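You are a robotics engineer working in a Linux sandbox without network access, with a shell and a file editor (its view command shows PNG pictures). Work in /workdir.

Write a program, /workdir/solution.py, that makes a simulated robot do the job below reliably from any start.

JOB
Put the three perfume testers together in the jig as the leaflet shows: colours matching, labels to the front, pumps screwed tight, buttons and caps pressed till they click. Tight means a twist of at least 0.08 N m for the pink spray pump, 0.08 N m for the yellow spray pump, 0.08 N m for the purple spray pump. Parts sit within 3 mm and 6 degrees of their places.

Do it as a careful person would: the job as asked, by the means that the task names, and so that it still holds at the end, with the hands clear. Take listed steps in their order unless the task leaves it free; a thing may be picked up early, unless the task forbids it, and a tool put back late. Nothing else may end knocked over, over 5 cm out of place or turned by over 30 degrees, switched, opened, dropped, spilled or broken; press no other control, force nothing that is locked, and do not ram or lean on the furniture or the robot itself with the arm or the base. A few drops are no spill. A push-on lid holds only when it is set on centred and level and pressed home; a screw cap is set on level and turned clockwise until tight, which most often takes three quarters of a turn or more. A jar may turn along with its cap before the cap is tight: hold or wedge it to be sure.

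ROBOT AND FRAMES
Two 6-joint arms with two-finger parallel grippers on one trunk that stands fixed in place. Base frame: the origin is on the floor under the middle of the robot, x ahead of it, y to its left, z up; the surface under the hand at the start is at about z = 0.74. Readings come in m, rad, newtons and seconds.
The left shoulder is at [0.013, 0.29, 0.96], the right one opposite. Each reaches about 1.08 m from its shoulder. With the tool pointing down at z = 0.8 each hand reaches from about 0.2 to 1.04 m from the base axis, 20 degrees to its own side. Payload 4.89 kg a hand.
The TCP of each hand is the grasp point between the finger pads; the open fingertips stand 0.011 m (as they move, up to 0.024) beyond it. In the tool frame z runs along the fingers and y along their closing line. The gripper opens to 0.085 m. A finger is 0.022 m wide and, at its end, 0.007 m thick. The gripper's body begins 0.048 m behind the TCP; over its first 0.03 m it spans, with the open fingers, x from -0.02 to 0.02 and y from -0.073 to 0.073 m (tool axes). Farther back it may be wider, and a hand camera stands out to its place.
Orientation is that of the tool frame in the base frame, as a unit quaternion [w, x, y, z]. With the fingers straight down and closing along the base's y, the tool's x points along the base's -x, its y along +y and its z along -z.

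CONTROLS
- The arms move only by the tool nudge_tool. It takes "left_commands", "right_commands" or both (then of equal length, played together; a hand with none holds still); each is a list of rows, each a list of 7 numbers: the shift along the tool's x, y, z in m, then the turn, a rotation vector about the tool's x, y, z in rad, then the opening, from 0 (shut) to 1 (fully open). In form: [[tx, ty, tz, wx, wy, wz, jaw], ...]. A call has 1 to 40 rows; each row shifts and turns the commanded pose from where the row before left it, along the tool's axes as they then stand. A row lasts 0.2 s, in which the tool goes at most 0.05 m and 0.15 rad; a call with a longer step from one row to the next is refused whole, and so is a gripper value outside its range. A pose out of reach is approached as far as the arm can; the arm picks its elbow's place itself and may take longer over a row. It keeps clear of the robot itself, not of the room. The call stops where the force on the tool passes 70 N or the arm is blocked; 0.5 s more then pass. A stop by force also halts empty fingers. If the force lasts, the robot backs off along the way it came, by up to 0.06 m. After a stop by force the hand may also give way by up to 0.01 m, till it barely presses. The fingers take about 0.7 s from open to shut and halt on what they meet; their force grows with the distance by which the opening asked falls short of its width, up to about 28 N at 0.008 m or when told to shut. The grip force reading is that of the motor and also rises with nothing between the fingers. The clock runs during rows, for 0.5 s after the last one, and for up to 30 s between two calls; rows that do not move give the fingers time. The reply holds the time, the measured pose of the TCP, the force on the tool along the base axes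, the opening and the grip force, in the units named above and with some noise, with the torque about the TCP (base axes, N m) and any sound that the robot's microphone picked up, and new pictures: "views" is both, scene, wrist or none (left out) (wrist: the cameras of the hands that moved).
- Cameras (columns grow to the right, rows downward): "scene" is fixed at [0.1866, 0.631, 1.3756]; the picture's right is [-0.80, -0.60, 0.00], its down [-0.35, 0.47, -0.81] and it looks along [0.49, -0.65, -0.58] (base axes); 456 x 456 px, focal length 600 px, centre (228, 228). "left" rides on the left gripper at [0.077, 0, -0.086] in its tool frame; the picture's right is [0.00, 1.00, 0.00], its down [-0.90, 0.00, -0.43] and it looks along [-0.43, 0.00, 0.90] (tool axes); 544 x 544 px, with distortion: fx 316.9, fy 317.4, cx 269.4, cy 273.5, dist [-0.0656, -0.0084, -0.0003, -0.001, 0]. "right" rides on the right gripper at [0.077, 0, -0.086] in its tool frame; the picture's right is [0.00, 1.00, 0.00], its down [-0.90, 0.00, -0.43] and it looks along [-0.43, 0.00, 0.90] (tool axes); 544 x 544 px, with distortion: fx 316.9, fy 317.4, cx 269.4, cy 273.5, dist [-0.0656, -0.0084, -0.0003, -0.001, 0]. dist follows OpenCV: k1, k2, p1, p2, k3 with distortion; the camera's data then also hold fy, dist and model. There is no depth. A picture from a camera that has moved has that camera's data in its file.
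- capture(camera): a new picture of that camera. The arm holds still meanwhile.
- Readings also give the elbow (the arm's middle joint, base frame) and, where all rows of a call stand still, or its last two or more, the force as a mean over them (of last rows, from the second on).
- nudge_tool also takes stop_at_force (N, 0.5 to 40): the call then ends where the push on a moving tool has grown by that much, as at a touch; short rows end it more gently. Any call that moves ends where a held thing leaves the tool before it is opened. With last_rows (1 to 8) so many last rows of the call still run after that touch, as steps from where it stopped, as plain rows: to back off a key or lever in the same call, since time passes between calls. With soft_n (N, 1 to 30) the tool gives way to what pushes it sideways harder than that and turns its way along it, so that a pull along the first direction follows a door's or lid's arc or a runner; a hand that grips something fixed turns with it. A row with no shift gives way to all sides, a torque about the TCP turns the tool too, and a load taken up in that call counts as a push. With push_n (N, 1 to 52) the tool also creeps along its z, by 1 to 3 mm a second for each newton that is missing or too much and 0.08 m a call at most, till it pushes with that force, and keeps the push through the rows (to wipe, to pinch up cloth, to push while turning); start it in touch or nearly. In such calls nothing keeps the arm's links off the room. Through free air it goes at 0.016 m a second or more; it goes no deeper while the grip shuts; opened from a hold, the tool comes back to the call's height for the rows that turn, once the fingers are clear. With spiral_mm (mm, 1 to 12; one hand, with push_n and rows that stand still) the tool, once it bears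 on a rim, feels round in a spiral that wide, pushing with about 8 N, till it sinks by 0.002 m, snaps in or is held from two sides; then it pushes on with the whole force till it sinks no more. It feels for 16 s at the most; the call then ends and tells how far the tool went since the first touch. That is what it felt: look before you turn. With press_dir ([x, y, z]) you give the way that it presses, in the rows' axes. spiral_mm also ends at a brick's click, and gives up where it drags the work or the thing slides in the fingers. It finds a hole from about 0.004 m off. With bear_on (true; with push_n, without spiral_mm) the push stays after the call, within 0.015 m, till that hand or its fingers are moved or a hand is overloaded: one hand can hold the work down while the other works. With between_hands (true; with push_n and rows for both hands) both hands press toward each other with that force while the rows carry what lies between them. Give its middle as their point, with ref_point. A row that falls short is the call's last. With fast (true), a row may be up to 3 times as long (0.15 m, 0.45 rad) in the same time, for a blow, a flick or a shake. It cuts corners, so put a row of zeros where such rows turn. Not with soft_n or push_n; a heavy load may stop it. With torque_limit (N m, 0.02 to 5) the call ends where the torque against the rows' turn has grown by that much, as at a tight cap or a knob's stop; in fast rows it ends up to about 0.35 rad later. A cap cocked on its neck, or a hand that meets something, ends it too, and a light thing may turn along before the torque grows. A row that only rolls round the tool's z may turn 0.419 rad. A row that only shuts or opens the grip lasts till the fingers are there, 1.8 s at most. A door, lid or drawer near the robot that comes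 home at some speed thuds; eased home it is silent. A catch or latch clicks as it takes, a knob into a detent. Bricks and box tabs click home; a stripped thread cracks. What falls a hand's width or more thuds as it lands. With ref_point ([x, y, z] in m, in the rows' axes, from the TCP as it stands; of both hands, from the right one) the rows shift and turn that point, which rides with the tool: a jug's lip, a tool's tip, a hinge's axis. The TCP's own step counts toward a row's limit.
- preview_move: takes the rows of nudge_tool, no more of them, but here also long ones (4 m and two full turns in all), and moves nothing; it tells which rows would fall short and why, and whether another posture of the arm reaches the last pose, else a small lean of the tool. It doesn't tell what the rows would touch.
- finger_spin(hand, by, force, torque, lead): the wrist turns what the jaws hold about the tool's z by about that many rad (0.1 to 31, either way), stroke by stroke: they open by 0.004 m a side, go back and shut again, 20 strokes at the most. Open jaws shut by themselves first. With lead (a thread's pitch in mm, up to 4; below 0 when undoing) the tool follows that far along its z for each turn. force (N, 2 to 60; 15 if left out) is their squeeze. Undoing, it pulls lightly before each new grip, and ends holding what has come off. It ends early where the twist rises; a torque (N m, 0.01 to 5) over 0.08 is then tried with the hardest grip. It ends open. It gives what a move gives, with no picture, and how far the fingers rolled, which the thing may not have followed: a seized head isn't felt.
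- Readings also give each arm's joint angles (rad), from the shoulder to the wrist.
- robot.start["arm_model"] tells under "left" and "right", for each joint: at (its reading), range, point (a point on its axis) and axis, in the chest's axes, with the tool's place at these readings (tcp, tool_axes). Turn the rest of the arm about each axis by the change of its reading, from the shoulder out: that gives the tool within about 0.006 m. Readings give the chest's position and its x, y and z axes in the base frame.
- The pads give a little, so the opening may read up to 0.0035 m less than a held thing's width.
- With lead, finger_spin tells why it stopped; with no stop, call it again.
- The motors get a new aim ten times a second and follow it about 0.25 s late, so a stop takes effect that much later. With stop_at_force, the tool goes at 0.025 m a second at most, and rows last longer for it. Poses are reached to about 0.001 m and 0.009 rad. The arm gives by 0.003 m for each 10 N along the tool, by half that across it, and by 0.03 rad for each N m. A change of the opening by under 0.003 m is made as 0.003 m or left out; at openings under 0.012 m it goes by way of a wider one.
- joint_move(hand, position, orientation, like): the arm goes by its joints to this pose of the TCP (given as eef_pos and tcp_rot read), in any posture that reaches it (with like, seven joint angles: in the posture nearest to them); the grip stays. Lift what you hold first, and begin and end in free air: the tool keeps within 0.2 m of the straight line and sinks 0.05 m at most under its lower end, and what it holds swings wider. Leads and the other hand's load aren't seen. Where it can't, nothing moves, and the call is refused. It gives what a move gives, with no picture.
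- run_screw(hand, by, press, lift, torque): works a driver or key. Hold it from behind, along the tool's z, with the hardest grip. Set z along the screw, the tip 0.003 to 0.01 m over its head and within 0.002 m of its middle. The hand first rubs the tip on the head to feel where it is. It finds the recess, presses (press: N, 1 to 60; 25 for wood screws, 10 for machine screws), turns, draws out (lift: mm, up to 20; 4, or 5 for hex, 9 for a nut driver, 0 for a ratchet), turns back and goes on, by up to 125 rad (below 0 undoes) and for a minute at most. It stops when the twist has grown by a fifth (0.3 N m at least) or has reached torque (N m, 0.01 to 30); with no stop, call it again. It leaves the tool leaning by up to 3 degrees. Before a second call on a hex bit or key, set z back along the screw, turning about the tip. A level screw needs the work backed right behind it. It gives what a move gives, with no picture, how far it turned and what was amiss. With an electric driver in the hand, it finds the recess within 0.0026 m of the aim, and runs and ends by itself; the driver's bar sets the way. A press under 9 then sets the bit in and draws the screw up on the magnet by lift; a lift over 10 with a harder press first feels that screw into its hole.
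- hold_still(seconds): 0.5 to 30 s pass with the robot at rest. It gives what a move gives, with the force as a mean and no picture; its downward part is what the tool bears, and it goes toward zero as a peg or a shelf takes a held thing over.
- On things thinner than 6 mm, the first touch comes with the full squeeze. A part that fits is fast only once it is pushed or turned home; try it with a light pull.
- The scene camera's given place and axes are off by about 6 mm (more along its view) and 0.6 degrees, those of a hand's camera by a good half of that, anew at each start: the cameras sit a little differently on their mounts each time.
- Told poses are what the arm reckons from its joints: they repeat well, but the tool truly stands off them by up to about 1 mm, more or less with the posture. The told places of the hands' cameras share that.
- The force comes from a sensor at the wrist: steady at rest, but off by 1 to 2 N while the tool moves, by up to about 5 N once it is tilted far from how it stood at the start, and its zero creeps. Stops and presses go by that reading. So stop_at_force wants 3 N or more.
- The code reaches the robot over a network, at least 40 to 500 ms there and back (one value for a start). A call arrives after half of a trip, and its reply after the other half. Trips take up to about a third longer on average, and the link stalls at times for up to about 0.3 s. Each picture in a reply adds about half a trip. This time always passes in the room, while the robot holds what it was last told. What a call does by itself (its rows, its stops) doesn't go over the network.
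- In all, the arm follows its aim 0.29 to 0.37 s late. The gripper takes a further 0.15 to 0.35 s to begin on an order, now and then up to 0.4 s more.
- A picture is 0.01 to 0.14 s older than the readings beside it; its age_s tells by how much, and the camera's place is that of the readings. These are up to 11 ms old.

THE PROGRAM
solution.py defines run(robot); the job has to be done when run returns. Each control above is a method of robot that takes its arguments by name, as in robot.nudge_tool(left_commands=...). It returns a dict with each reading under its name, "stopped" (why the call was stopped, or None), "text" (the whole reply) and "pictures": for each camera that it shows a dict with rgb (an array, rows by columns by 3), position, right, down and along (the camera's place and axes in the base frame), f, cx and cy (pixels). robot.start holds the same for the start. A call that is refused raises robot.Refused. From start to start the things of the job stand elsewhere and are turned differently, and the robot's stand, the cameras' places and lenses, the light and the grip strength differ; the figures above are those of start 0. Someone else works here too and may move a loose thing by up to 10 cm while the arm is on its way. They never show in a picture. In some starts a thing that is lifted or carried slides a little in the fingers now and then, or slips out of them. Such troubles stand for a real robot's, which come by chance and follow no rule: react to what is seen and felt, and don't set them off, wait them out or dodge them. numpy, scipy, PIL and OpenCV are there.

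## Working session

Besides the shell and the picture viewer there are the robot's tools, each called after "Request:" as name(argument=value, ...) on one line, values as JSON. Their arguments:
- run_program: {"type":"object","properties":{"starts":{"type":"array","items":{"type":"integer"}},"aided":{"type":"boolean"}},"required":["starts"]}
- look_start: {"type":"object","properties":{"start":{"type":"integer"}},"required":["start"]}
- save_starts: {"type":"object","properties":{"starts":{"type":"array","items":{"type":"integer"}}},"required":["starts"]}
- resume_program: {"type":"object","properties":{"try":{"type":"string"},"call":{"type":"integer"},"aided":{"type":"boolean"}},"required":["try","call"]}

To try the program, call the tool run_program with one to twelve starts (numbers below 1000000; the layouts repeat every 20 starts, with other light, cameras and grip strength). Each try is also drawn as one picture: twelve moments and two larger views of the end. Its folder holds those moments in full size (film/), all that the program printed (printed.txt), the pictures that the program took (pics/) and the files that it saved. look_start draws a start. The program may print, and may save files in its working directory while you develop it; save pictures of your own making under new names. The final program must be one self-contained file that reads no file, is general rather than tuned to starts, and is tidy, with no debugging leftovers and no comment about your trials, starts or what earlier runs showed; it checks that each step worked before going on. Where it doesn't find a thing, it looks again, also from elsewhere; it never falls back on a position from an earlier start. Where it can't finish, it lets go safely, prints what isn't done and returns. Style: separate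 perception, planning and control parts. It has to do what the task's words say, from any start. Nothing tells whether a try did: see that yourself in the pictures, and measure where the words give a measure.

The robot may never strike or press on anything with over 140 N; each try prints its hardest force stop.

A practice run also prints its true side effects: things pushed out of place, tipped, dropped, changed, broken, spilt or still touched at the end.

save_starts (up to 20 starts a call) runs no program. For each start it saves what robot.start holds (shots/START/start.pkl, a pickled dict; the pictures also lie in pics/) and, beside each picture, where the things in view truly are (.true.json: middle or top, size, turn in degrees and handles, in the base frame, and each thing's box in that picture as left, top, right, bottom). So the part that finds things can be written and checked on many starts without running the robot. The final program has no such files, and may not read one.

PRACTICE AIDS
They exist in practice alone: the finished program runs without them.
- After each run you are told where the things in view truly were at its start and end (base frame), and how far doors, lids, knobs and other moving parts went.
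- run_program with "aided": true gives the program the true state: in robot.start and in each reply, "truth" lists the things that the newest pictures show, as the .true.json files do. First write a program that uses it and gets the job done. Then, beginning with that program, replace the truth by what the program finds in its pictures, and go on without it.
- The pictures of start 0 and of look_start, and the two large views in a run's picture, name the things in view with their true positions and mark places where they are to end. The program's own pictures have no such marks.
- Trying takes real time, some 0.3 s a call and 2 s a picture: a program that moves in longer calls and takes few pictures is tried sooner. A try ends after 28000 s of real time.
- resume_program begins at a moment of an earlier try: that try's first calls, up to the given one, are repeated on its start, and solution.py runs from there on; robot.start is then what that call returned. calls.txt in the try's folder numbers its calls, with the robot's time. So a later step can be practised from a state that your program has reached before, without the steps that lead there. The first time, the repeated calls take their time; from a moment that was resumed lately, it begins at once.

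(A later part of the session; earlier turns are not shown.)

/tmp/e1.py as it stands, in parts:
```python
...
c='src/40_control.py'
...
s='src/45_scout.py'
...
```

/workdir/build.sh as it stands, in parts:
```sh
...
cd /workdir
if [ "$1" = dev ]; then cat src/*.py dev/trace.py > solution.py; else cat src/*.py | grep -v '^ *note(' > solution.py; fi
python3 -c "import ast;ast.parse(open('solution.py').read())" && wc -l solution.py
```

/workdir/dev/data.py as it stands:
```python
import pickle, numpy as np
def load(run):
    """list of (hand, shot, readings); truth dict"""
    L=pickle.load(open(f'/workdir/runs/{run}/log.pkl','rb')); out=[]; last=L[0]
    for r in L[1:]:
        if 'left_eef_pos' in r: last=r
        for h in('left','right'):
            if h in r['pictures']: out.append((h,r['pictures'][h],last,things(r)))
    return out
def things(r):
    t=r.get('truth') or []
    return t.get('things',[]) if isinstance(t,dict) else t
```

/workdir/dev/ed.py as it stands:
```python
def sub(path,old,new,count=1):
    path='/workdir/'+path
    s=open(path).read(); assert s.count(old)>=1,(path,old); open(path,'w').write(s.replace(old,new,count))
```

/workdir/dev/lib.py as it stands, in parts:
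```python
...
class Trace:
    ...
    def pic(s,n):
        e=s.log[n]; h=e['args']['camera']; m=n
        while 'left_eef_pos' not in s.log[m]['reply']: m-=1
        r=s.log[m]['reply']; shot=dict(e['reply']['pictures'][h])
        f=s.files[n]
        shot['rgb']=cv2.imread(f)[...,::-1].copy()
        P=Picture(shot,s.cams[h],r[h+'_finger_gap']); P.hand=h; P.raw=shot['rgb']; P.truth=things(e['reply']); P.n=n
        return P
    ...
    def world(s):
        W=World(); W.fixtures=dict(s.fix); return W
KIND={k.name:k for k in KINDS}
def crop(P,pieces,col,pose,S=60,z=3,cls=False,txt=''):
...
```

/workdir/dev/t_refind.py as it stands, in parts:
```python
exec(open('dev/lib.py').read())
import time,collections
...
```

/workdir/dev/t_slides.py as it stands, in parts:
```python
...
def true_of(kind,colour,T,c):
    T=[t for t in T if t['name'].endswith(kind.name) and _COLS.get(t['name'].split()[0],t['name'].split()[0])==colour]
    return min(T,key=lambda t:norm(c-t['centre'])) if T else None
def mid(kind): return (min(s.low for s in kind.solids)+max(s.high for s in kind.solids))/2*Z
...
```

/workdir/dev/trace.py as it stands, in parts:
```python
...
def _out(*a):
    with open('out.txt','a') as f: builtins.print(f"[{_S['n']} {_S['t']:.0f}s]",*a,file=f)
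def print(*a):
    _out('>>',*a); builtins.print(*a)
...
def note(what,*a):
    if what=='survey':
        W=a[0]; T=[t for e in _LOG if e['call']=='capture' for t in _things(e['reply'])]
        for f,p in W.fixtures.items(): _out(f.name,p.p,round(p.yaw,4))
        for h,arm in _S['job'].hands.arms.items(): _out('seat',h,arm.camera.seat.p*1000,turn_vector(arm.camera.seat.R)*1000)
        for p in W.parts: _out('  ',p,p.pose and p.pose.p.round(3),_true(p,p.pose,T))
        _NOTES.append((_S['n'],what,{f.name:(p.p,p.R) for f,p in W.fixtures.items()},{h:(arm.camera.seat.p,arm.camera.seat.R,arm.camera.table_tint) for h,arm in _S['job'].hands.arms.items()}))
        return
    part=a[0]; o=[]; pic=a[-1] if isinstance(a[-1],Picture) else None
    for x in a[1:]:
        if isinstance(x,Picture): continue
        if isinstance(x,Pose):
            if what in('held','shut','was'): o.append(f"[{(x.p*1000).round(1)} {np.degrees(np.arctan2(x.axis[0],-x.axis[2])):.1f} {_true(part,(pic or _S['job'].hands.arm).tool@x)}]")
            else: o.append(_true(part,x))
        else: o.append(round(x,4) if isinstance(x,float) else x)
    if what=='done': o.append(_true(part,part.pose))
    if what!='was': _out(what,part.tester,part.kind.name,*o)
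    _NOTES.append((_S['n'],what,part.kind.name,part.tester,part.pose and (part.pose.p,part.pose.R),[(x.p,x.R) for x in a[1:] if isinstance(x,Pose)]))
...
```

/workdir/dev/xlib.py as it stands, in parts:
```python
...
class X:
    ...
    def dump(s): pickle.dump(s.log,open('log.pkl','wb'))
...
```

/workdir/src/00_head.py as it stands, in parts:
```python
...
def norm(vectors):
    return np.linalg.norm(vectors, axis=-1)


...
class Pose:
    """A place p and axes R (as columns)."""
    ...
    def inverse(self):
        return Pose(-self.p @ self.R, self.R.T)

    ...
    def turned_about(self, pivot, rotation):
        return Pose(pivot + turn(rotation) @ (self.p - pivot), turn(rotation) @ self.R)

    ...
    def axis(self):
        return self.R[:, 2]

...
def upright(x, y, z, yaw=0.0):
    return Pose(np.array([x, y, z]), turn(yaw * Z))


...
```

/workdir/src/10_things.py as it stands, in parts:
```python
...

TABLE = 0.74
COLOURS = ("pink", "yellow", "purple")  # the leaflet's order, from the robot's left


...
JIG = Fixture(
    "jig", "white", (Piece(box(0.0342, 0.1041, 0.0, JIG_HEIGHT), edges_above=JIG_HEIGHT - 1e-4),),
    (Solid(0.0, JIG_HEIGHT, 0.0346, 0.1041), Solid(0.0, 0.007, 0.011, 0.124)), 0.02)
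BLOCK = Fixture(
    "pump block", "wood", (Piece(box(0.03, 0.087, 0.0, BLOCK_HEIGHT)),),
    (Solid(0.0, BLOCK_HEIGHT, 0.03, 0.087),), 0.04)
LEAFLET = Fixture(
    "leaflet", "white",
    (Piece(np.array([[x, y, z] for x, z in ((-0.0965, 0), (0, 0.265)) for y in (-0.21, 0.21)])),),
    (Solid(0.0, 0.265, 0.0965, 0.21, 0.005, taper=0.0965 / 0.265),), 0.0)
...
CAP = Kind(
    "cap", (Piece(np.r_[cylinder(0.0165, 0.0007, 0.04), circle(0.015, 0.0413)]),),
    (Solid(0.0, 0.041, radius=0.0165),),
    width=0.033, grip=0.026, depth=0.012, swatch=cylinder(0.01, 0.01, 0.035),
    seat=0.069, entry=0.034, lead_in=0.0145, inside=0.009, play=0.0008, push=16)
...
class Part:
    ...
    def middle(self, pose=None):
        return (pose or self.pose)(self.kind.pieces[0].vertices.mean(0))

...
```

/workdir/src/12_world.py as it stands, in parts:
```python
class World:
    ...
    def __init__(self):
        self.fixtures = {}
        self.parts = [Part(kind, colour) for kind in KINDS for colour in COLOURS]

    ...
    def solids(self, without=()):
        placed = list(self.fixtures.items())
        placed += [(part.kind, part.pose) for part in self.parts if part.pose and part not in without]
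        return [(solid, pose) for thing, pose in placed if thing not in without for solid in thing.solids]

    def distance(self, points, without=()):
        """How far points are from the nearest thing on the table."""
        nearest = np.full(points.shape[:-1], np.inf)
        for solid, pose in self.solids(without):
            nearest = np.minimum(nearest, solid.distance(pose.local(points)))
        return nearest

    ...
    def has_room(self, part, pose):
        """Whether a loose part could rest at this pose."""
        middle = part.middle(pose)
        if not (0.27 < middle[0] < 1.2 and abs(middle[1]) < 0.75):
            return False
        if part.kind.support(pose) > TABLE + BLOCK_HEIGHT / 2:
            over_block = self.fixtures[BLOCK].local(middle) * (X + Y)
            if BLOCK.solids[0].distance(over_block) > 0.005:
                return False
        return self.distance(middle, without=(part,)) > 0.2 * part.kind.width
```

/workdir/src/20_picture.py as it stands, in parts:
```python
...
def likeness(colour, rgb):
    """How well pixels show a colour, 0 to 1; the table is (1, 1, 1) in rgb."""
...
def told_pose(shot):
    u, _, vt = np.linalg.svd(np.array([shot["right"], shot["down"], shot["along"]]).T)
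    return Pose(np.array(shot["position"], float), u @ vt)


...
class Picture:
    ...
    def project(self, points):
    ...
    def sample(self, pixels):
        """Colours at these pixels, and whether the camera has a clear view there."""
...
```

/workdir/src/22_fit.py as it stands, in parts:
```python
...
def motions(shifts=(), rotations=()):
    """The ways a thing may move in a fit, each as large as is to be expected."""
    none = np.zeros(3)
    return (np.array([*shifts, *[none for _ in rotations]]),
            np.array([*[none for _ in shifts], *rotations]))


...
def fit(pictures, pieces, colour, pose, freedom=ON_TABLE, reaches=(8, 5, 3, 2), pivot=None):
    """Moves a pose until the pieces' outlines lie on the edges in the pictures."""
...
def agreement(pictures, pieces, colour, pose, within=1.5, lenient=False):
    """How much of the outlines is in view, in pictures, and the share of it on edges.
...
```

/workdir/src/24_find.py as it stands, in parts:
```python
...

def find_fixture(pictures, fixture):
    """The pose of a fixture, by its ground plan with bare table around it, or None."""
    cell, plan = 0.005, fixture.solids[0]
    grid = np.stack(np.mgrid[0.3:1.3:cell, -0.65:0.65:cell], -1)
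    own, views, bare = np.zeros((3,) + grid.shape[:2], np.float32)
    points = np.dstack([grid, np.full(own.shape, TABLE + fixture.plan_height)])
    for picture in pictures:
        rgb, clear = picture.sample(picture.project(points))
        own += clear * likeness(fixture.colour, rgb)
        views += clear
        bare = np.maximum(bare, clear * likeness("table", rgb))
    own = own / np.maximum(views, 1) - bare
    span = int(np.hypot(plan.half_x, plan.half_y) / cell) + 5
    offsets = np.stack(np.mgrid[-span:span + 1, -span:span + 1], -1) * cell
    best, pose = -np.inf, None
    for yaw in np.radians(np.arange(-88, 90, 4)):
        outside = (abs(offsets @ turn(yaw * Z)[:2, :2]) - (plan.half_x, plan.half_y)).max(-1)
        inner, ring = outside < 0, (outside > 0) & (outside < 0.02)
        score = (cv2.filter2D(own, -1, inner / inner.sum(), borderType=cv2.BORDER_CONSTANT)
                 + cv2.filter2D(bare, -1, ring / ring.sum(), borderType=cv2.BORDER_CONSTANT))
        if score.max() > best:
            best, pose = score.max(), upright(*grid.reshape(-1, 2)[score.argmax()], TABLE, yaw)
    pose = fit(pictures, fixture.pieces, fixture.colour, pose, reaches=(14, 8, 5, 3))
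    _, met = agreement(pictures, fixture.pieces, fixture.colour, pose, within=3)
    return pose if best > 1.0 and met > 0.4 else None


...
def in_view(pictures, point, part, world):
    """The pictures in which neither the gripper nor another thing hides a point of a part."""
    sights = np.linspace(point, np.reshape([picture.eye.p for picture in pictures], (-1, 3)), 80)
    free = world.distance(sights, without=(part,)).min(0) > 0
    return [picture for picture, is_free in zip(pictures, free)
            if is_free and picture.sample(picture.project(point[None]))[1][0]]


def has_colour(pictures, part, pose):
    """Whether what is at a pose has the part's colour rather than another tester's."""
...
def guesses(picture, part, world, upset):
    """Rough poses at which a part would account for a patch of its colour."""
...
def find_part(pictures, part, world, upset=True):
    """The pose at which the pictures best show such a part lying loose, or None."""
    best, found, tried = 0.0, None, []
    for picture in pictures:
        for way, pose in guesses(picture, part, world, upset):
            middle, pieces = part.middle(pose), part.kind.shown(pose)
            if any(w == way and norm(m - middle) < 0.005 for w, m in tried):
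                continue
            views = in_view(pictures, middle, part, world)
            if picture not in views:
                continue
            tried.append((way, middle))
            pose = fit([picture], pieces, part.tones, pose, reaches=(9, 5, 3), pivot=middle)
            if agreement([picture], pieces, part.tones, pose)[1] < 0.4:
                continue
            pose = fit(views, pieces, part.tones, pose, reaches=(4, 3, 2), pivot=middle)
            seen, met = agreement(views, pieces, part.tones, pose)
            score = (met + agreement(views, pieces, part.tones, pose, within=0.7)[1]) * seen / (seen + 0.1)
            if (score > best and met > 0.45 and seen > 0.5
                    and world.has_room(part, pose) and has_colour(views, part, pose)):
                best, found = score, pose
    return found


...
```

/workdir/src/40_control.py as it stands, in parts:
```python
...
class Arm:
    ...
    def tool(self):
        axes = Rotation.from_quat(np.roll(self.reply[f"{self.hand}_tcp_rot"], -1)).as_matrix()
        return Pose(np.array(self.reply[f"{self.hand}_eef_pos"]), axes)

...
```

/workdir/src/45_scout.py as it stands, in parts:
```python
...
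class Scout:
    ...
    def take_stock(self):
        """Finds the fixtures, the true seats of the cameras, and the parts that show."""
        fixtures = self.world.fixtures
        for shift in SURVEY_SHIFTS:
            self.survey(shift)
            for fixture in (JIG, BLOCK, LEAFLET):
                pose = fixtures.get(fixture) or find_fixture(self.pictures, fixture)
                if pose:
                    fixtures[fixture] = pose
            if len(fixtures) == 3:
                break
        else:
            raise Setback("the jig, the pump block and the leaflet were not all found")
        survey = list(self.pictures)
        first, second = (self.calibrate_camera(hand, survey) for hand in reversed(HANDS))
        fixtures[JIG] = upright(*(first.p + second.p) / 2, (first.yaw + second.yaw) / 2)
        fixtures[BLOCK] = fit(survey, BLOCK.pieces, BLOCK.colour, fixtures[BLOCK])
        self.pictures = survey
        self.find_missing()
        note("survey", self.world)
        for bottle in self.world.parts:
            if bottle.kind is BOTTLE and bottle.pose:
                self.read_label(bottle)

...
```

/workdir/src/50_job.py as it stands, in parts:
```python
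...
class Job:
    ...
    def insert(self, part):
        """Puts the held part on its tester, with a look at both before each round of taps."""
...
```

View /tmp/a.png

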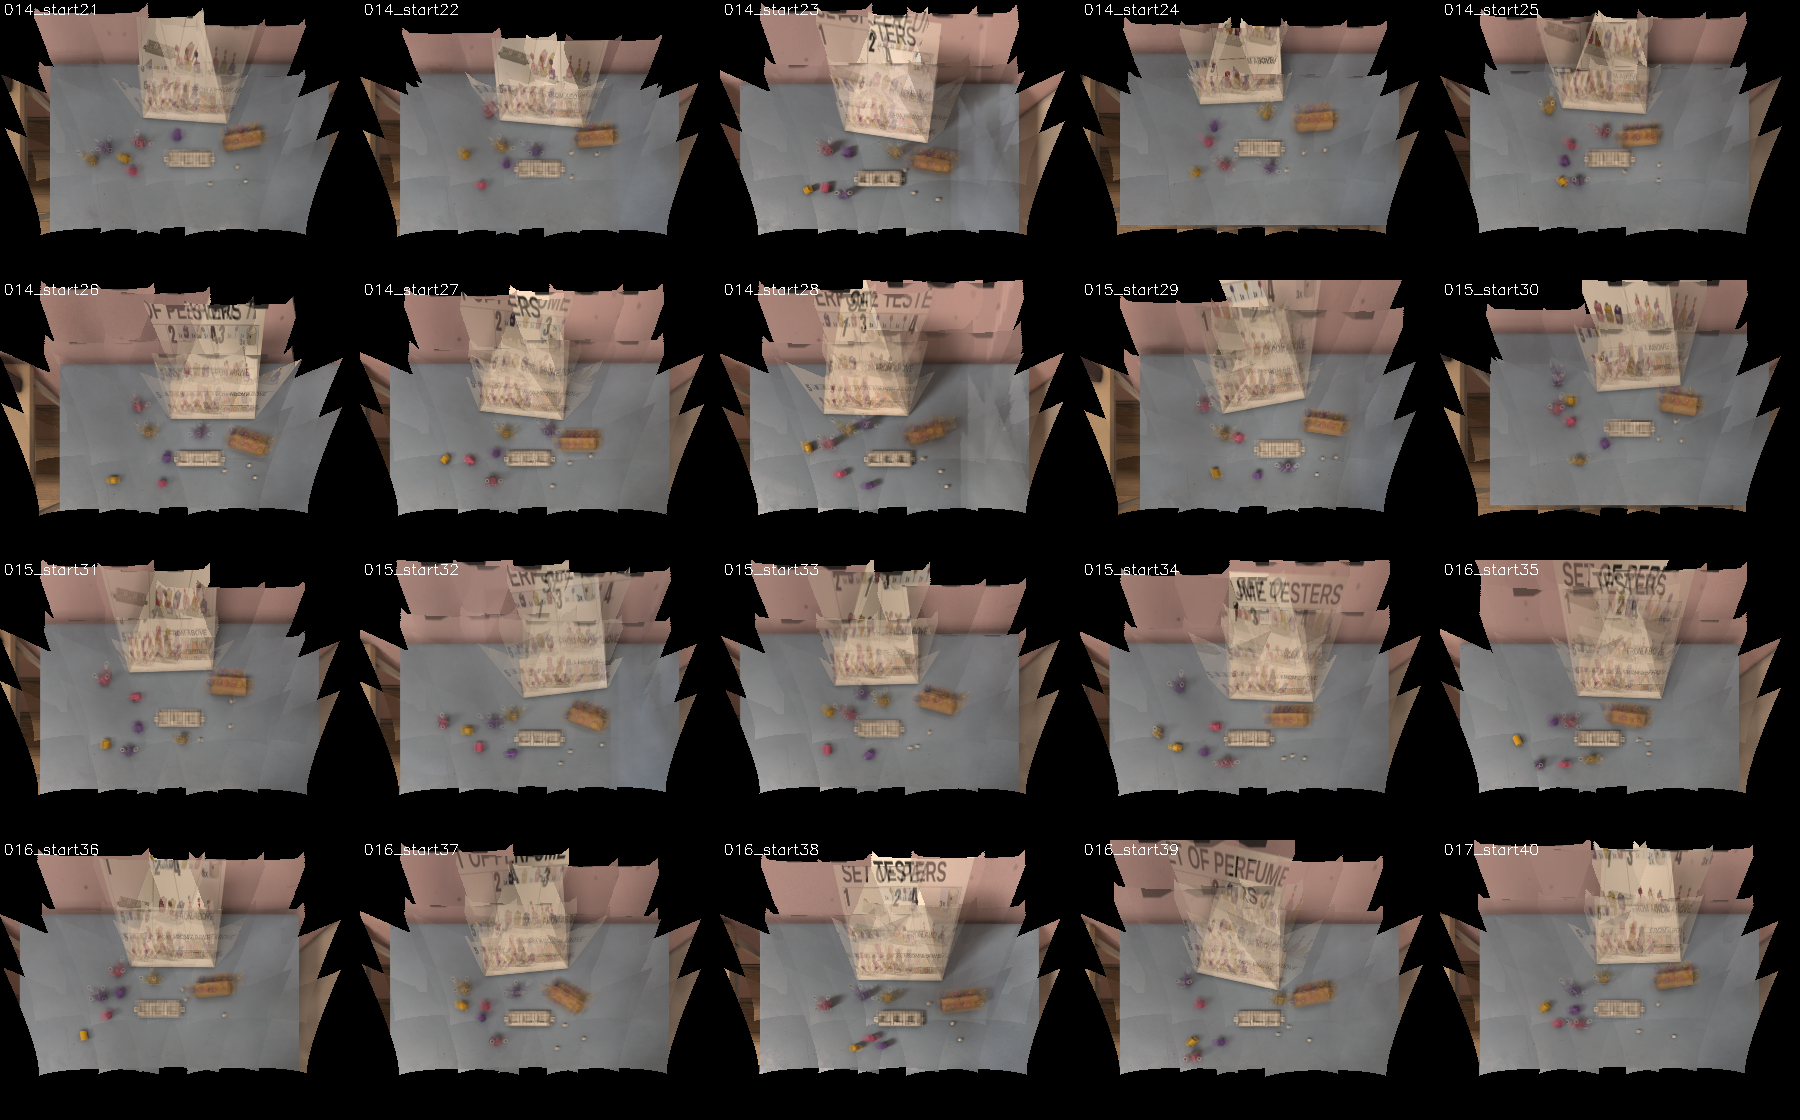

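```bash
cd /workdir && cat > /tmp/e2.py <<'EOF'
import sys; sys.path.insert(0,'dev')
from ed import sub
w='src/12_world.py'
sub(w,'''        self.fixtures = {}
''','''        self.table = np.array([[NEAREST, -np.inf], [np.inf, np.inf]])  # its least and greatest x and y
        self.fixtures = {}
''')
sub(w,'''        """How far points are from the nearest thing on the table."""
        nearest = np.full(points.shape[:-1], np.inf)
''','''        """How far points are from the nearest thing on the table, or from the wall behind it."""
        nearest = self.table[1, 0] - points[..., 0]
''')
sub(w,'''        if not (0.27 < middle[0] < 1.2 and abs(middle[1]) < 0.75):
''','''        if min(*(middle[:2] - self.table[0]), *(self.table[1] - middle[:2])) < 0.015:
''')
sub('src/10_things.py','''TABLE = 0.74
''','''TABLE = 0.74
NEAREST = 0.255  # the hands work no nearer to the trunk than this
''')
f='src/24_find.py'
sub(f,'''def find_fixture(pictures, fixture):
    """The pose of a fixture, by its ground plan with bare table around it, or None."""
    cell, plan = 0.005, fixture.solids[0]
    grid = np.stack(np.mgrid[0.3:1.3:cell, -0.65:0.65:cell], -1)
    own, views, bare = np.zeros((3,) + grid.shape[:2], np.float32)
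    points = np.dstack([grid, np.full(own.shape, TABLE + fixture.plan_height)])
    for picture in pictures:
        rgb, clear = picture.sample(picture.project(points))
        own += clear * likeness(fixture.colour, rgb)
        views += clear
        bare = np.maximum(bare, clear * likeness("table", rgb))
    own = own / np.maximum(views, 1) - bare
    span = int(np.hypot(plan.half_x, plan.half_y) / cell) + 5
    offsets = np.stack(np.mgrid[-span:span + 1, -span:span + 1], -1) * cell
''','''CELL = 0.005
GRID = np.stack(np.mgrid[0.3:1.4:CELL, -0.85:0.85:CELL], -1)


def plan_view(pictures, colour, height):
    """How well each place of the grid, at a height over the table, shows a colour: mean and best."""
    total, views, best = np.zeros((3,) + GRID.shape[:2], np.float32)
    points = np.dstack([GRID, np.full(total.shape, TABLE + height)])
    for picture in pictures:
        rgb, clear = picture.sample(picture.project(points))
        shown = clear * likeness(colour, rgb)
        total, views, best = total + shown, views + clear, np.maximum(best, shown)
    return (total / np.maximum(views, 1)).astype(np.float32), best.astype(np.float32)


def find_table(pictures):
    """The least and greatest x and y of the table's top."""
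    bare = plan_view(pictures, "table", 0.0)[1] > 0.5
    top = GRID[cv2.morphologyEx(bare.astype(np.uint8), cv2.MORPH_OPEN, np.ones((15, 15))) > 0]
    return np.array([[NEAREST, top[:, 1].min()], top.max(0)])


def find_fixture(pictures, fixture):
    """The pose of a fixture, by its ground plan with bare table around it, or None."""
    plan = fixture.solids[0]
    bare = plan_view(pictures, "table", fixture.plan_height)[1]
    own = plan_view(pictures, fixture.colour, fixture.plan_height)[0] - bare
    span = int(np.hypot(plan.half_x, plan.half_y) / CELL) + 5
    offsets = np.stack(np.mgrid[-span:span + 1, -span:span + 1], -1) * CELL
''')
sub(f,'''upright(*grid.reshape(-1, 2)''','''upright(*GRID.reshape(-1, 2)''')
sub('src/45_scout.py','''        survey = list(self.pictures)
''','''        survey = list(self.pictures)
        self.world.table = find_table(survey)
''')
sub('dev/lib.py','''W.fixtures=dict(s.fix); return W''','''W.fixtures=dict(s.fix); W.table=np.array([[NEAREST,s.fix[JIG].p[1]-.695],s.fix[JIG].p[:2]+(.475,.695)]); return W''')
sub('dev/trace.py','''        for f,p in W.fixtures.items(): _out(''','''        _out('table',W.table.ravel())
        for f,p in W.fixtures.items(): _out(''')
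EOF
python3 /tmp/e2.py && cat > /tmp/v2.py <<'EOF'
import sys; sys.path.insert(0,'/workdir/dev')
from lib import *
import time
runs=sorted(os.path.basename(os.path.dirname(f)) for f in glob.glob('/workdir/runs/01[2-7]_*/trace.pkl'))
bad=0
for run in runs:
    T=Trace(run)
    if not T.fix: continue
    V=[T.pic(n) for n in T.shots[:8]]
    t=find_table(V)-T.fix[JIG].p[:2]
    e=[find_fixture(V,f) for f in (JIG,BLOCK,LEAFLET)]
    e=[None if p is None else int(1000*norm(p.p-T.fix[f].p)) for p,f in zip(e,(JIG,BLOCK,LEAFLET))]
    print(run,t.ravel()[1:].round(3),e,end=' | ')
EOF
python3 /tmp/v2.py; cat dev/t_refind.py
```

```text
012_start0 [-0.695  0.475  0.695] [0, 0, 1] | 012_start1 [-0.696  0.475  0.694] [0, 0, 2] | 012_start13 [-0.695  0.476  0.695] [0, 0, 1] | 012_start14 [-0.696  0.475  0.694] [0, 0, 4] | 012_start15 [-0.695  0.476  0.695] [0, 0, 0] | 012_start16 [-0.695  0.479  0.695] [0, 0, 1] | 012_start17 [-0.695  0.475  0.695] [0, 0, 0] | 012_start18 [-0.696  0.474  0.694] [0, 0, 4] | 012_start19 [-0.695  0.475  0.695] [0, 0, 1] | 012_start2 [-0.695  0.474  0.695] [0, 0, 1] | 012_start4 [-0.695  0.475  0.695] [0, 0, 1] | 012_start5 [-0.695  0.475  0.695] [0, 0, 5] | 013_start14 [-0.696  0.475  0.694] [0, 0, 4] | 013_start18 [-0.696  0.474  0.694] [0, 0, 4] | 013_start2 [-0.69   0.475  0.695] [0, 0, 1] | 013_start4 [-0.695  0.475  0.695] [0, 0, 1] | 014_start21 [-0.69   0.476  0.695] [0, 0, 2] | 014_start22 [-0.695  0.475  0.695] [0, 0, 1] | 014_start23 [-0.695  0.475  0.695] [0, 0, 3] | 014_start24 [-0.695  0.475  0.695] [0, 0, 7] | 014_start25 [-0.695  0.475  0.695] [0, 0, 5] | 014_start26 [-0.66   0.475  0.695] [0, 0, 5] | 014_start27 [-0.695  0.475  0.695] [0, 0, 0] | 014_start28 [-0.695  0.476  0.695] [0, 0, 2] | 015_start29 [-0.63   0.475  0.695] [0, 0, 3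] | 015_start30 [-0.695  0.475  0.695] [0, 0, 3] | 015_start31 [-0.695  0.475  0.695] [0, 0, 0] | 015_start32 [-0.695  0.475  0.695] [0, 0, 4] | 015_start33 [-0.695  0.476  0.695] [0, 0, 5] | 015_start34 [-0.696  0.475  0.694] [0, 0, 1] | 016_start35 [-0.695  0.475  0.695] [0, 0, 4] | 016_start36 [-0.695  0.475  0.695] [0, 0, 1] | 016_start37 [-0.695  0.475  0.695] [0, 0, 1] | 016_start38 [-0.695  0.475  0.695] [0, 0, 2] | 016_start39 [-0.695  0.475  0.695] [0, 0, 2] | 017_start40 [-0.696  0.475  0.694] [0, 0, 4] | 017_start41 [-0.695  0.475  0.695] [0, 0, 2] | 017_start42 [-0.695  0.475  0.695] [0, 0, 3] | 017_start43 [-0.695  0.475  0.695] [0, 0, 3] | 017_start44 [-0.696  0.475  0.694] [0, 0, 2] | 017_start45 [-0.695  0.475  0.695] [0, 0, 2] | 017_start46 [-0.639  0.475  0.696] [0, 0, 2] | 017_start47 [-0.696  0.475  0.694] [1, 0, 2] | 017_start48 [-0.696  0.474  0.694] [0, 0, 1] | 017_start49 [-0.64   0.475  0.695] [0, 0, 2] | 017_start50 [-0.691  0.475  0.694] [0, 0, 7] | 017_start51 [-0.695  0.475  0.695] [0, 0, 6] | exec(open('dev/lib.py').read())
import time,collections
from t_slides import true_of, mid
def state(T,upto):
    W=T.world()
    sv=[T.pic(n) for n in T.shots[:8]]
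    for p in W.parts: p.pose=find_part(sv,p,W,False)
    return W,sv
C=collections.Counter(); t0=time.time()
for run in sorted(os.path.basename(d) for pre in sys.argv[2:] for d in glob.glob(f'runs/{pre}')):
    T=Trace(run); W,sv=state(T,0); TT=[t for P in sv for t in P.truth]
    def check(p,pose,TT,tag):
        if pose is None: print(run,tag,p,'NOT FOUND'); C[tag[0],'none']+=1; return
        c=pose(mid(p.kind)); t=true_of(p.kind,p.colour,TT,c); tilt=np.degrees(np.arccos(min(abs(pose.axis[2]),1)))
        bad=norm(c-t['centre'])>0.004 or abs(tilt-min(t['tilt'],180-t['tilt']))>20
        if p.kind is PUMP and pose.lies: bad=norm(c-t['centre'])>0.004
        C[tag[0],'bad' if bad else 'ok']+=1
        if bad: print(run,tag,p,'ERR',(c-t['centre']).round(4),tilt.round(),t['tilt'])
    for p in W.parts: check(p,p.pose,TT,('survey',))
    for p in W.parts[:3]:
        if p.pose:
            q=turned_to_label(p.pose,label_signs(sv,W,p)); t=true_of(p.kind,p.colour,TT,p.pose.p)
            C['label','none' if q is None else 'ok' if abs(wrap(np.degrees(q.yaw)-t['yaw']-90,360))<10 else 'BAD']+=1
    if sys.argv[1]=='s': continue
    for nt in T.notes:
        if nt[1]=='survey': continue
        p=W.part(KIND[nt[2]],nt[3])
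        if nt[1]=='refound':
            P=[T.pic(n) for n in T.shots if nt[0]-11<n<=nt[0]][-3:]; p.pose=None
            TT=[t for n in T.shots if nt[0]-14<n<=nt[0]+3 for t in things(T.log[n]['reply'])][::-1]
            check(p,find_part(P,p,W,True),TT,('re',nt[0]))
        p.pose=nt[4] and Pose(*nt[4]); p.fitted=nt[1] in('done','front')
print(dict(C),round(time.time()-t0))
```

```bash
cd /workdir && python3 -u dev/t_refind.py s '017_*'; cat > /tmp/v3.py <<'EOF'
import sys; sys.path.insert(0,'/workdir/dev')
from lib import *
T=Trace('017_start43'); W=T.world(); W.table[1,0]=1.3
sv=[T.pic(n) for n in T.shots[:8]]
for p in W.parts[:8]: p.pose=find_part(sv,p,W,False)
part=W.parts[8]; ims=[]
for P in sv:
    for way,pose in guesses(P,part,W,False):
        middle,pieces=part.middle(pose),part.kind.shown(pose)
        views=in_view(sv,middle,part,W)
        if P not in views: print(P.n,middle.round(3),'hidden'); continue
        pose=fit([P],pieces,part.tones,pose,reaches=(9,5,3),pivot=middle); a=agreement([P],pieces,part.tones,pose)
        if a[1]<.4: print(P.n,middle.round(3),'poor',a); continue
        pose=fit(views,pieces,part.tones,pose,reaches=(4,3,2),pivot=middle); seen,met=agreement(views,pieces,part.tones,pose)
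        print(P.n,pose.p.round(3),seen,met,agreement(views,pieces,part.tones,pose,within=.7)[1],has_colour(views,part,pose),len(views))
        if len(ims)<10: ims+=[crop(V,pieces,part.tones,pose,25,5,c,V.n) for V in views[:5] for c in (0,)]
cv2.imwrite('/tmp/a.png',np.hstack(ims[:7]))
EOF
python3 /tmp/v3.py
```

```text
017_start43 ('survey',) button of the purple tester NOT FOUND
{('survey', 'ok'): 143, ('label', 'none'): 12, ('label', 'ok'): 24, ('survey', 'none'): 1} 31
7 [ 0.648 -0.026  0.747] poor (np.float64(1.0), np.float64(0.375))
10 [ 0.645 -0.027  0.74 ] 5.0 0.7912280701754386 0.5173245614035088 True 5
21 [ 0.645 -0.027  0.74 ] 5.0 0.8023391812865498 0.5173245614035088 True 5
21 [ 1.114 -0.315  0.747] poor (np.float64(0.0), np.float64(0.0))
24 [ 0.645 -0.027  0.74 ] 5.0 0.7787280701754387 0.5062134502923976 True 5
24 [ 1.119 -0.225  0.74 ] 2.0 0.53125 0.34375 True 3
24 [ 1.166 -0.243  0.74 ] 1.0 0.5625 0.375 True 2
24 [ 1.218 -0.228  0.747] poor (np.float64(0.0), np.float64(0.0))
27 [ 1.084 -0.494  0.74 ] 0.6875 0.5454545454545454 0.5454545454545454 True 2
27 [ 1.078 -0.453  0.747] poor (np.float64(1.0), np.float64(0.375))
27 [ 1.084 -0.409  0.74 ] 1.0 0.5 0.3125 True 2
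30 [ 0.645 -0.027  0.74 ] 5.0 0.7912280701754386 0.5173245614035088 True 5
30 [ 1.075 -0.446  0.747] poor (np.float64(0.0), np.float64(0.0))
```

View /tmp/a.png

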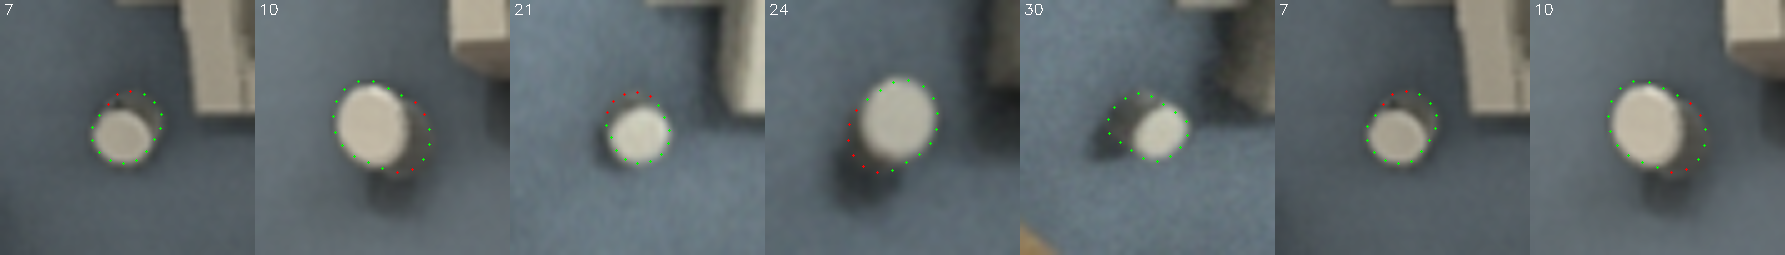

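```bash
cd /workdir && cat > /tmp/e3.py <<'EOF'
import sys; sys.path.insert(0,'dev')
from ed import sub
f='src/24_find.py'
sub(f,'''            tried.append((way, middle))
            pose = fit([picture], pieces, part.tones, pose, reaches=(9, 5, 3), pivot=middle)
            if agreement([picture], pieces, part.tones, pose)[1] < 0.4:
                continue
''','''            pose = fit([picture], pieces, part.tones, pose, reaches=(9, 5, 3), pivot=middle)
            if agreement([picture], pieces, part.tones, pose)[1] < 0.4:
                continue
            tried.append((way, middle))
''')
EOF
python3 /tmp/e3.py; cat > /tmp/v4.py <<'EOF'
import sys; sys.path.insert(0,'/workdir/dev')
from lib import *
rows=[]
for run,ns in (('017_start46',(330,332,335,347,350,356)),('017_start50',(286,288,291,298,305,308))):
    T=Trace(run); W=T.world(); a=[];b=[]
    for nt in T.notes:
        if nt[0] in ns and nt[1] in('held','shut'):
            p=W.part(KIND[nt[2]],nt[3]); P=T.pic(nt[0]); pose=P.tool@Pose(*nt[5][0])
            S,z=(70,2) if p.kind is CAP else (35,4)
            a.append(cv2.resize(crop(P,p.kind.shown(pose),p.tones,pose,S,z,False,nt[0]),(282,282))); b.append(cv2.resize(crop(P,p.kind.shown(pose),p.tones,pose,S,z,True,nt[0]),(282,282)))
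    rows+=[np.hstack(a),np.hstack(b)]
cv2.imwrite('/tmp/a.png',np.vstack(rows))
EOF
python3 /tmp/v4.py; cat dev/t_slides.py
```

```text
exec(open('dev/lib.py').read())
_COLS={'rose':'pink','mimosa':'yellow','violet':'purple','spray':'white'}
def true_of(kind,colour,T,c):
    T=[t for t in T if t['name'].endswith(kind.name) and _COLS.get(t['name'].split()[0],t['name'].split()[0])==colour]
    return min(T,key=lambda t:norm(c-t['centre'])) if T else None
def mid(kind): return (min(s.low for s in kind.solids)+max(s.high for s in kind.solids))/2*Z
if __name__=='__main__':
  for run in sys.argv[1:]:
    T=Trace(run); ref=None
    for n in T.notes:
        if n[1] not in('shut','held'): continue
        kind=KIND[n[2]]; part=Part(kind,n[3]); e=T.log[n[0]]; h=e['args']['camera']
        tool=told_pose(e['reply']['pictures'][h])@T.cams[h].mount.inverse()
        if n[1]=='shut': hold=Pose(*n[5][0])
        c=(tool@hold)(mid(kind)); t=true_of(kind,part.colour,things(e['reply']),c)
        if t is None: continue
        d=(np.array(t['centre'])-c)
        if n[1]=='shut': ref=d; continue
        tl=np.degrees(np.arccos((tool@hold).axis[2]))
        if abs(d[2]-ref[2])>0.0018 or norm(d-ref)>0.004 or abs(tl-t['tilt'])>2: print(run,n[0],n[2],n[3],'world',((d-ref)*1000).round(1),'tool',((d-ref)@tool.R*1000).round(1),'tilt',round(tl),t['tilt'])
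```

View /tmp/a.png

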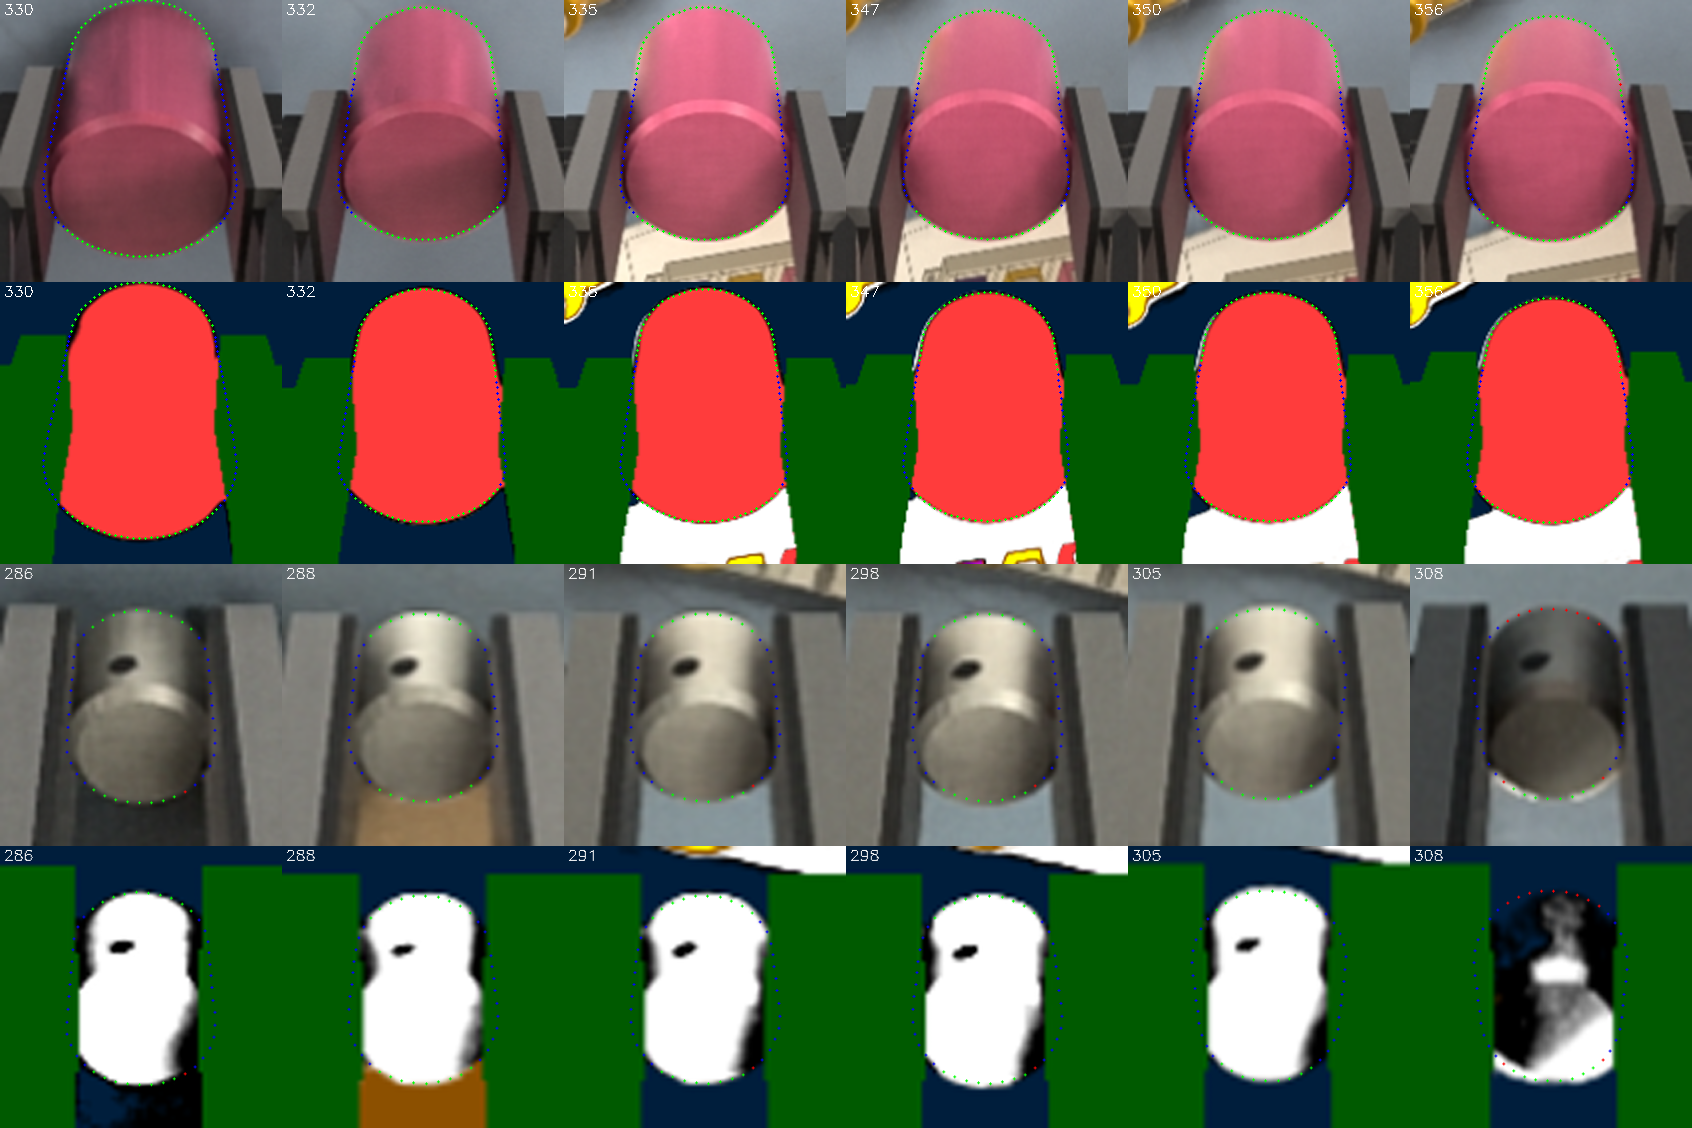

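```bash
cd /workdir && cat > dev/t_inhand.py <<'EOF'
exec(open('dev/lib.py').read())
from t_slides import true_of, mid
import collections
CACHE='/tmp/holds.pkl'
if not os.path.exists(CACHE) or 'new' in sys.argv:
    cases=[]
    for run in sorted(os.path.basename(os.path.dirname(f)) for f in glob.glob('/workdir/runs/01[2-9]_*/trace.pkl')+glob.glob('/workdir/runs/02?_*/trace.pkl')):
        T=Trace(run); ok=False
        for nt in T.notes:
            if nt[1] not in('shut','was','held'): continue
            kind=KIND[nt[2]]; part=Part(kind,nt[3]); e=T.log[nt[0]]
            if e['call']!='capture': continue
            tool=told_pose(e['reply']['pictures'][e['args']['camera']])@T.cams[e['args']['camera']].mount.inverse()
            hold=Pose(*nt[5][0]); c=(tool@hold)(mid(kind)); t=true_of(kind,part.colour,things(e['reply']),c)
            if t is None: continue
            d=np.array(t['centre'])-c; tl=np.degrees(np.arccos(np.clip((tool@hold).axis[2],-1,1)))-t['tilt']
            if nt[1]=='shut': ok=True
            elif nt[1]=='held': ok=ok and norm(d)<0.0035 and abs(tl)<4
            elif ok: cases.append((run,nt[0],nt[2],nt[3],hold.p,hold.R,t,norm(d)>0.0035 or abs(tl)>2.5))
    pickle.dump(cases,open(CACHE,'wb'))
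cases=pickle.load(open(CACHE,'rb')); print(len(cases),sum(c[-1] for c in cases))
def variants(picture,part,hold):
    pose,(x,y,z)=picture.tool@hold,picture.tool.R.T
    pieces,pads=part.kind.shown(pose),pose(part.kind.grip*Z)
    def score(c):
        seen,met=agreement([picture],pieces,part.tones,c,within=1.5,lenient=True); return met*seen/(seen+.05)
    steady=fit([picture],pieces,part.tones,pose,motions([0.001*y],[0.01*pose.axis]),(3,2))
    if score(steady)>.57: return [(score(steady),steady)]*3
    sink=motions([0.0005*x,0.001*y,0.004*Z],[0.015*y])
    sunk=max((fit([picture],pieces,part.tones,steady.moved(-d*Z),sink,(6,3,2),pads) for d in (0,.004,.008,.012,-.004)),key=score)
    sliding=motions([0.0015*x,0.001*y,0.004*z],[0.1*y])
    starts=[steady.moved(s*z) for s in (0.0,-0.004,0.004)]+[steady.turned_about(pads,s*y) for s in 0.15*np.r_[-4:0,1:5]]
    moved=max((fit([picture],pieces,part.tones,s,sliding,(6,3,2),pads) for s in starts),key=score)
    return [(score(p),p) for p in (steady,sunk,moved)]
TT={}
for run,n,k,col,p,R,t,real in cases:
    if run not in TT: TT={run:Trace(run)}
    P=TT[run].pic(n); part=Part(KIND[k],col); V=variants(P,part,Pose(p,R))
    if real or V[0][0]<.57*max(V[1][0],V[2][0]):
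        o=[f"{s:.2f} e{norm(q(mid(part.kind))-t['centre'])*1000:4.1f} t{np.degrees(np.arccos(np.clip(q.axis[2],-1,1)))-t['tilt']:4.0f}" for s,q in V]
        print(run,n,k,col,'REAL' if real else '    ',t['tilt'],' | '.join(o))
EOF
time python3 -u dev/t_inhand.py new
```

```text
1063 23
012_start0 233 button purple      0 0.36 e 1.6 t   0 | 0.80 e 1.3 t   0 | 0.80 e 1.2 t   1
012_start0 287 cap yellow      90 0.21 e 2.2 t   0 | 0.91 e 1.1 t  -0 | 0.92 e 0.7 t   1
012_start0 289 cap yellow      0 0.12 e 1.1 t   0 | 0.89 e 1.1 t   1 | 0.89 e 1.1 t   1
012_start0 315 cap purple      90 0.21 e 2.6 t   0 | 0.92 e 1.4 t  -0 | 0.92 e 2.2 t  -3
012_start0 317 cap purple      0 0.17 e 0.7 t   0 | 0.84 e 1.5 t   1 | 0.83 e 1.8 t   3
012_start1 295 cap yellow      90 0.24 e 2.5 t  -0 | 0.89 e 1.6 t  -1 | 0.91 e 2.0 t  -3
012_start1 297 cap yellow      0 0.17 e 1.7 t   0 | 0.86 e 1.9 t   0 | 0.86 e 1.9 t   1
012_start1 339 cap purple      90 0.20 e 1.9 t  -0 | 0.92 e 2.2 t  -1 | 0.92 e 2.2 t  -2
012_start13 110 bottle yellow      0 0.43 e 1.3 t   1 | 0.86 e 1.4 t   1 | 0.86 e 1.1 t   1
012_start13 152 bottle yellow REAL 3 0.56 e 1.2 t  -3 | 0.90 e 0.8 t  -0 | 0.91 e 0.9 t  -0
012_start13 210 bottle yellow REAL 10 0.28 e 1.7 t  -9 | 0.84 e 2.2 t  -2 | 0.88 e 1.1 t  -1
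012_start13 212 bottle yellow      1 0.34 e 3.0 t  -1 | 0.75 e 1.1 t  -1 | 0.75 e 1.0 t  -1
012_start14 266 cap pink      90 0.23 e 2.6 t  -1 | 0.82 e 1.7 t  -1 | 0.90 e 2.1 t   1
012_start14 293 cap yellow      90 0.23 e 2.7 t  -0 | 0.70 e 0.4 t   2 | 0.89 e 2.4 t   3
012_start15 256 button yellow REAL 91 0.09 e 0.5 t -91 | 0.49 e 1.5 t -91 | 0.52 e 1.1 t -91
012_start15 384 button yellow REAL 89 0.14 e 1.9 t -89 | 0.39 e 2.9 t -89 | 0.80 e 2.6 t -46
012_start15 576 button yellow REAL 90 0.37 e 1.5 t -90 | 0.44 e 5.8 t -90 | 0.88 e 2.4 t -44
012_start2 121 bottle purple      0 0.23 e 3.0 t   0 | 0.62 e 1.5 t   0 | 0.63 e 2.0 t   1
012_start5 301 cap yellow      90 0.24 e 1.5 t  -0 | 0.92 e 1.6 t   1 | 0.92 e 2.5 t   1
012_start5 328 cap purple      90 0.32 e 1.1 t  -0 | 0.92 e 1.6 t   1 | 0.89 e 2.8 t   0
013_start2 124 button pink      0 0.09 e 1.7 t   0 | 0.89 e 2.2 t   0 | 0.90 e 2.4 t   8
014_start23 305 button purple REAL 0 0.00 e 4.1 t   0 | 0.44 e 0.9 t   0 | 0.44 e 1.2 t   7
014_start24 321 cap pink REAL 4 0.91 e 0.2 t  -4 | 0.91 e 0.2 t  -4 | 0.91 e 0.2 t  -4
014_start25 104 bottle pink REAL 29 0.15 e 4.2 t -29 | 0.33 e 4.8 t -29 | 0.95 e 1.3 t   1
015_start29 372 button pink      1 0.00 e 1.4 t  -0 | 0.63 e16.3 t  -0 | 0.21 e 3.5 t  33
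015_start29 425 button yellow      0 0.00 e 0.4 t   1 | 0.53 e16.0 t   1 | 0.30 e 0.3 t  17
015_start29 488 button purple      1 0.00 e 1.0 t   1 | 0.77 e15.8 t   1 | 0.13 e 6.2 t   1
015_start30 89 bottle pink      0 0.46 e 2.8 t   0 | 0.86 e 0.9 t   1 | 0.86 e 1.1 t   1
015_start30 126 bottle pink      0 0.36 e 2.3 t   0 | 0.87 e 0.6 t   0 | 0.88 e 0.6 t   0
015_start30 543 button yellow      0 0.00 e 1.0 t   0 | 0.51 e16.1 t   0 | 0.00 e 1.0 t   0
015_start32 281 bottle purple      0 0.38 e 1.4 t   0 | 0.81 e 1.8 t   0 | 0.81 e 2.4 t   0
015_start32 463 button yellow      180 0.52 e 1.9 t  -0 | 0.56 e 2.5 t  -0 | 0.92 e 4.4 t -16
015_start32 535 button yellow      1 0.09 e 1.0 t  -0 | 0.36 e 1.0 t  -0 | 0.51 e 1.5 t   2
015_start32 627 button purple REAL 3 0.00 e 1.9 t  -3 | 0.26 e 8.4 t  -3 | 0.32 e 1.3 t  23
015_start32 727 cap yellow REAL 88 0.56 e 0.7 t   3 | 0.92 e 1.6 t   2 | 0.92 e 3.5 t  -1
015_start32 730 cap yellow REAL 3 0.47 e 1.7 t  -3 | 0.83 e 1.6 t  -2 | 0.91 e 3.0 t  -0
015_start34 123 bottle pink REAL 1 0.02 e26.8 t  -1 | 0.57 e 5.2 t   2 | 0.61 e 6.9 t  14
015_start34 198 bottle yellow REAL 0 0.24 e 5.8 t   0 | 0.86 e 2.0 t   0 | 0.86 e 2.2 t   0
015_start34 231 bottle purple      1 0.39 e 2.4 t  -1 | 0.83 e 2.3 t  -0 | 0.83 e 2.4 t  -0
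015_start34 625 cap purple      2 0.21 e 2.3 t  -2 | 0.90 e 1.9 t  -1 | 0.91 e 2.0 t   0
015_start34 628 cap purple REAL 5 0.85 e 2.1 t  -5 | 0.85 e 2.1 t  -5 | 0.85 e 2.1 t  -5
016_start36 204 pump pink REAL 77 0.52 e 4.7 t  13 | 0.52 e 4.1 t  12 | 0.69 e 1.2 t  -3
016_start37 328 pump yellow      0 0.44 e 1.5 t   0 | 0.56 e 2.2 t   2 | 0.77 e 2.9 t   5
017_start41 348 cap yellow REAL 3 0.47 e 1.4 t  -3 | 0.80 e 1.3 t  -1 | 0.84 e 1.0 t   2
017_start46 332 cap pink REAL 2 0.18 e 9.6 t  -2 | 0.91 e 1.3 t  -1 | 0.91 e 6.8 t   7
017_start48 109 bottle yellow REAL 0 0.33 e 6.6 t   0 | 0.73 e 2.1 t   1 | 0.70 e 2.4 t   1
017_start49 95 bottle pink REAL 0 0.32 e 3.6 t   0 | 0.86 e 0.8 t   0 | 0.86 e 1.1 t   0
017_start49 128 bottle yellow REAL 1 0.32 e 6.2 t  -1 | 0.87 e 0.5 t  -1 | 0.86 e 1.0 t  -0
017_start50 156 bottle purple REAL 0 0.66 e 4.1 t   0 | 0.66 e 4.1 t   0 | 0.66 e 4.1 t   0
017_start50 288 button yellow      0 0.31 e 1.1 t   0 | 0.89 e 0.6 t   0 | 0.89 e 1.6 t   9
017_start50 431 cap yellow REAL 113 0.26 e 5.0 t -23 | 0.59 e 5.3 t -22 | 0.91 e 1.9 t  -1
017_start50 505 cap yellow REAL 4 0.46 e 2.3 t  -4 | 0.82 e 1.7 t  -3 | 0.91 e 1.8 t   5
real	0m29.449s
user	0m28.109s
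sys	0m0.472s
```

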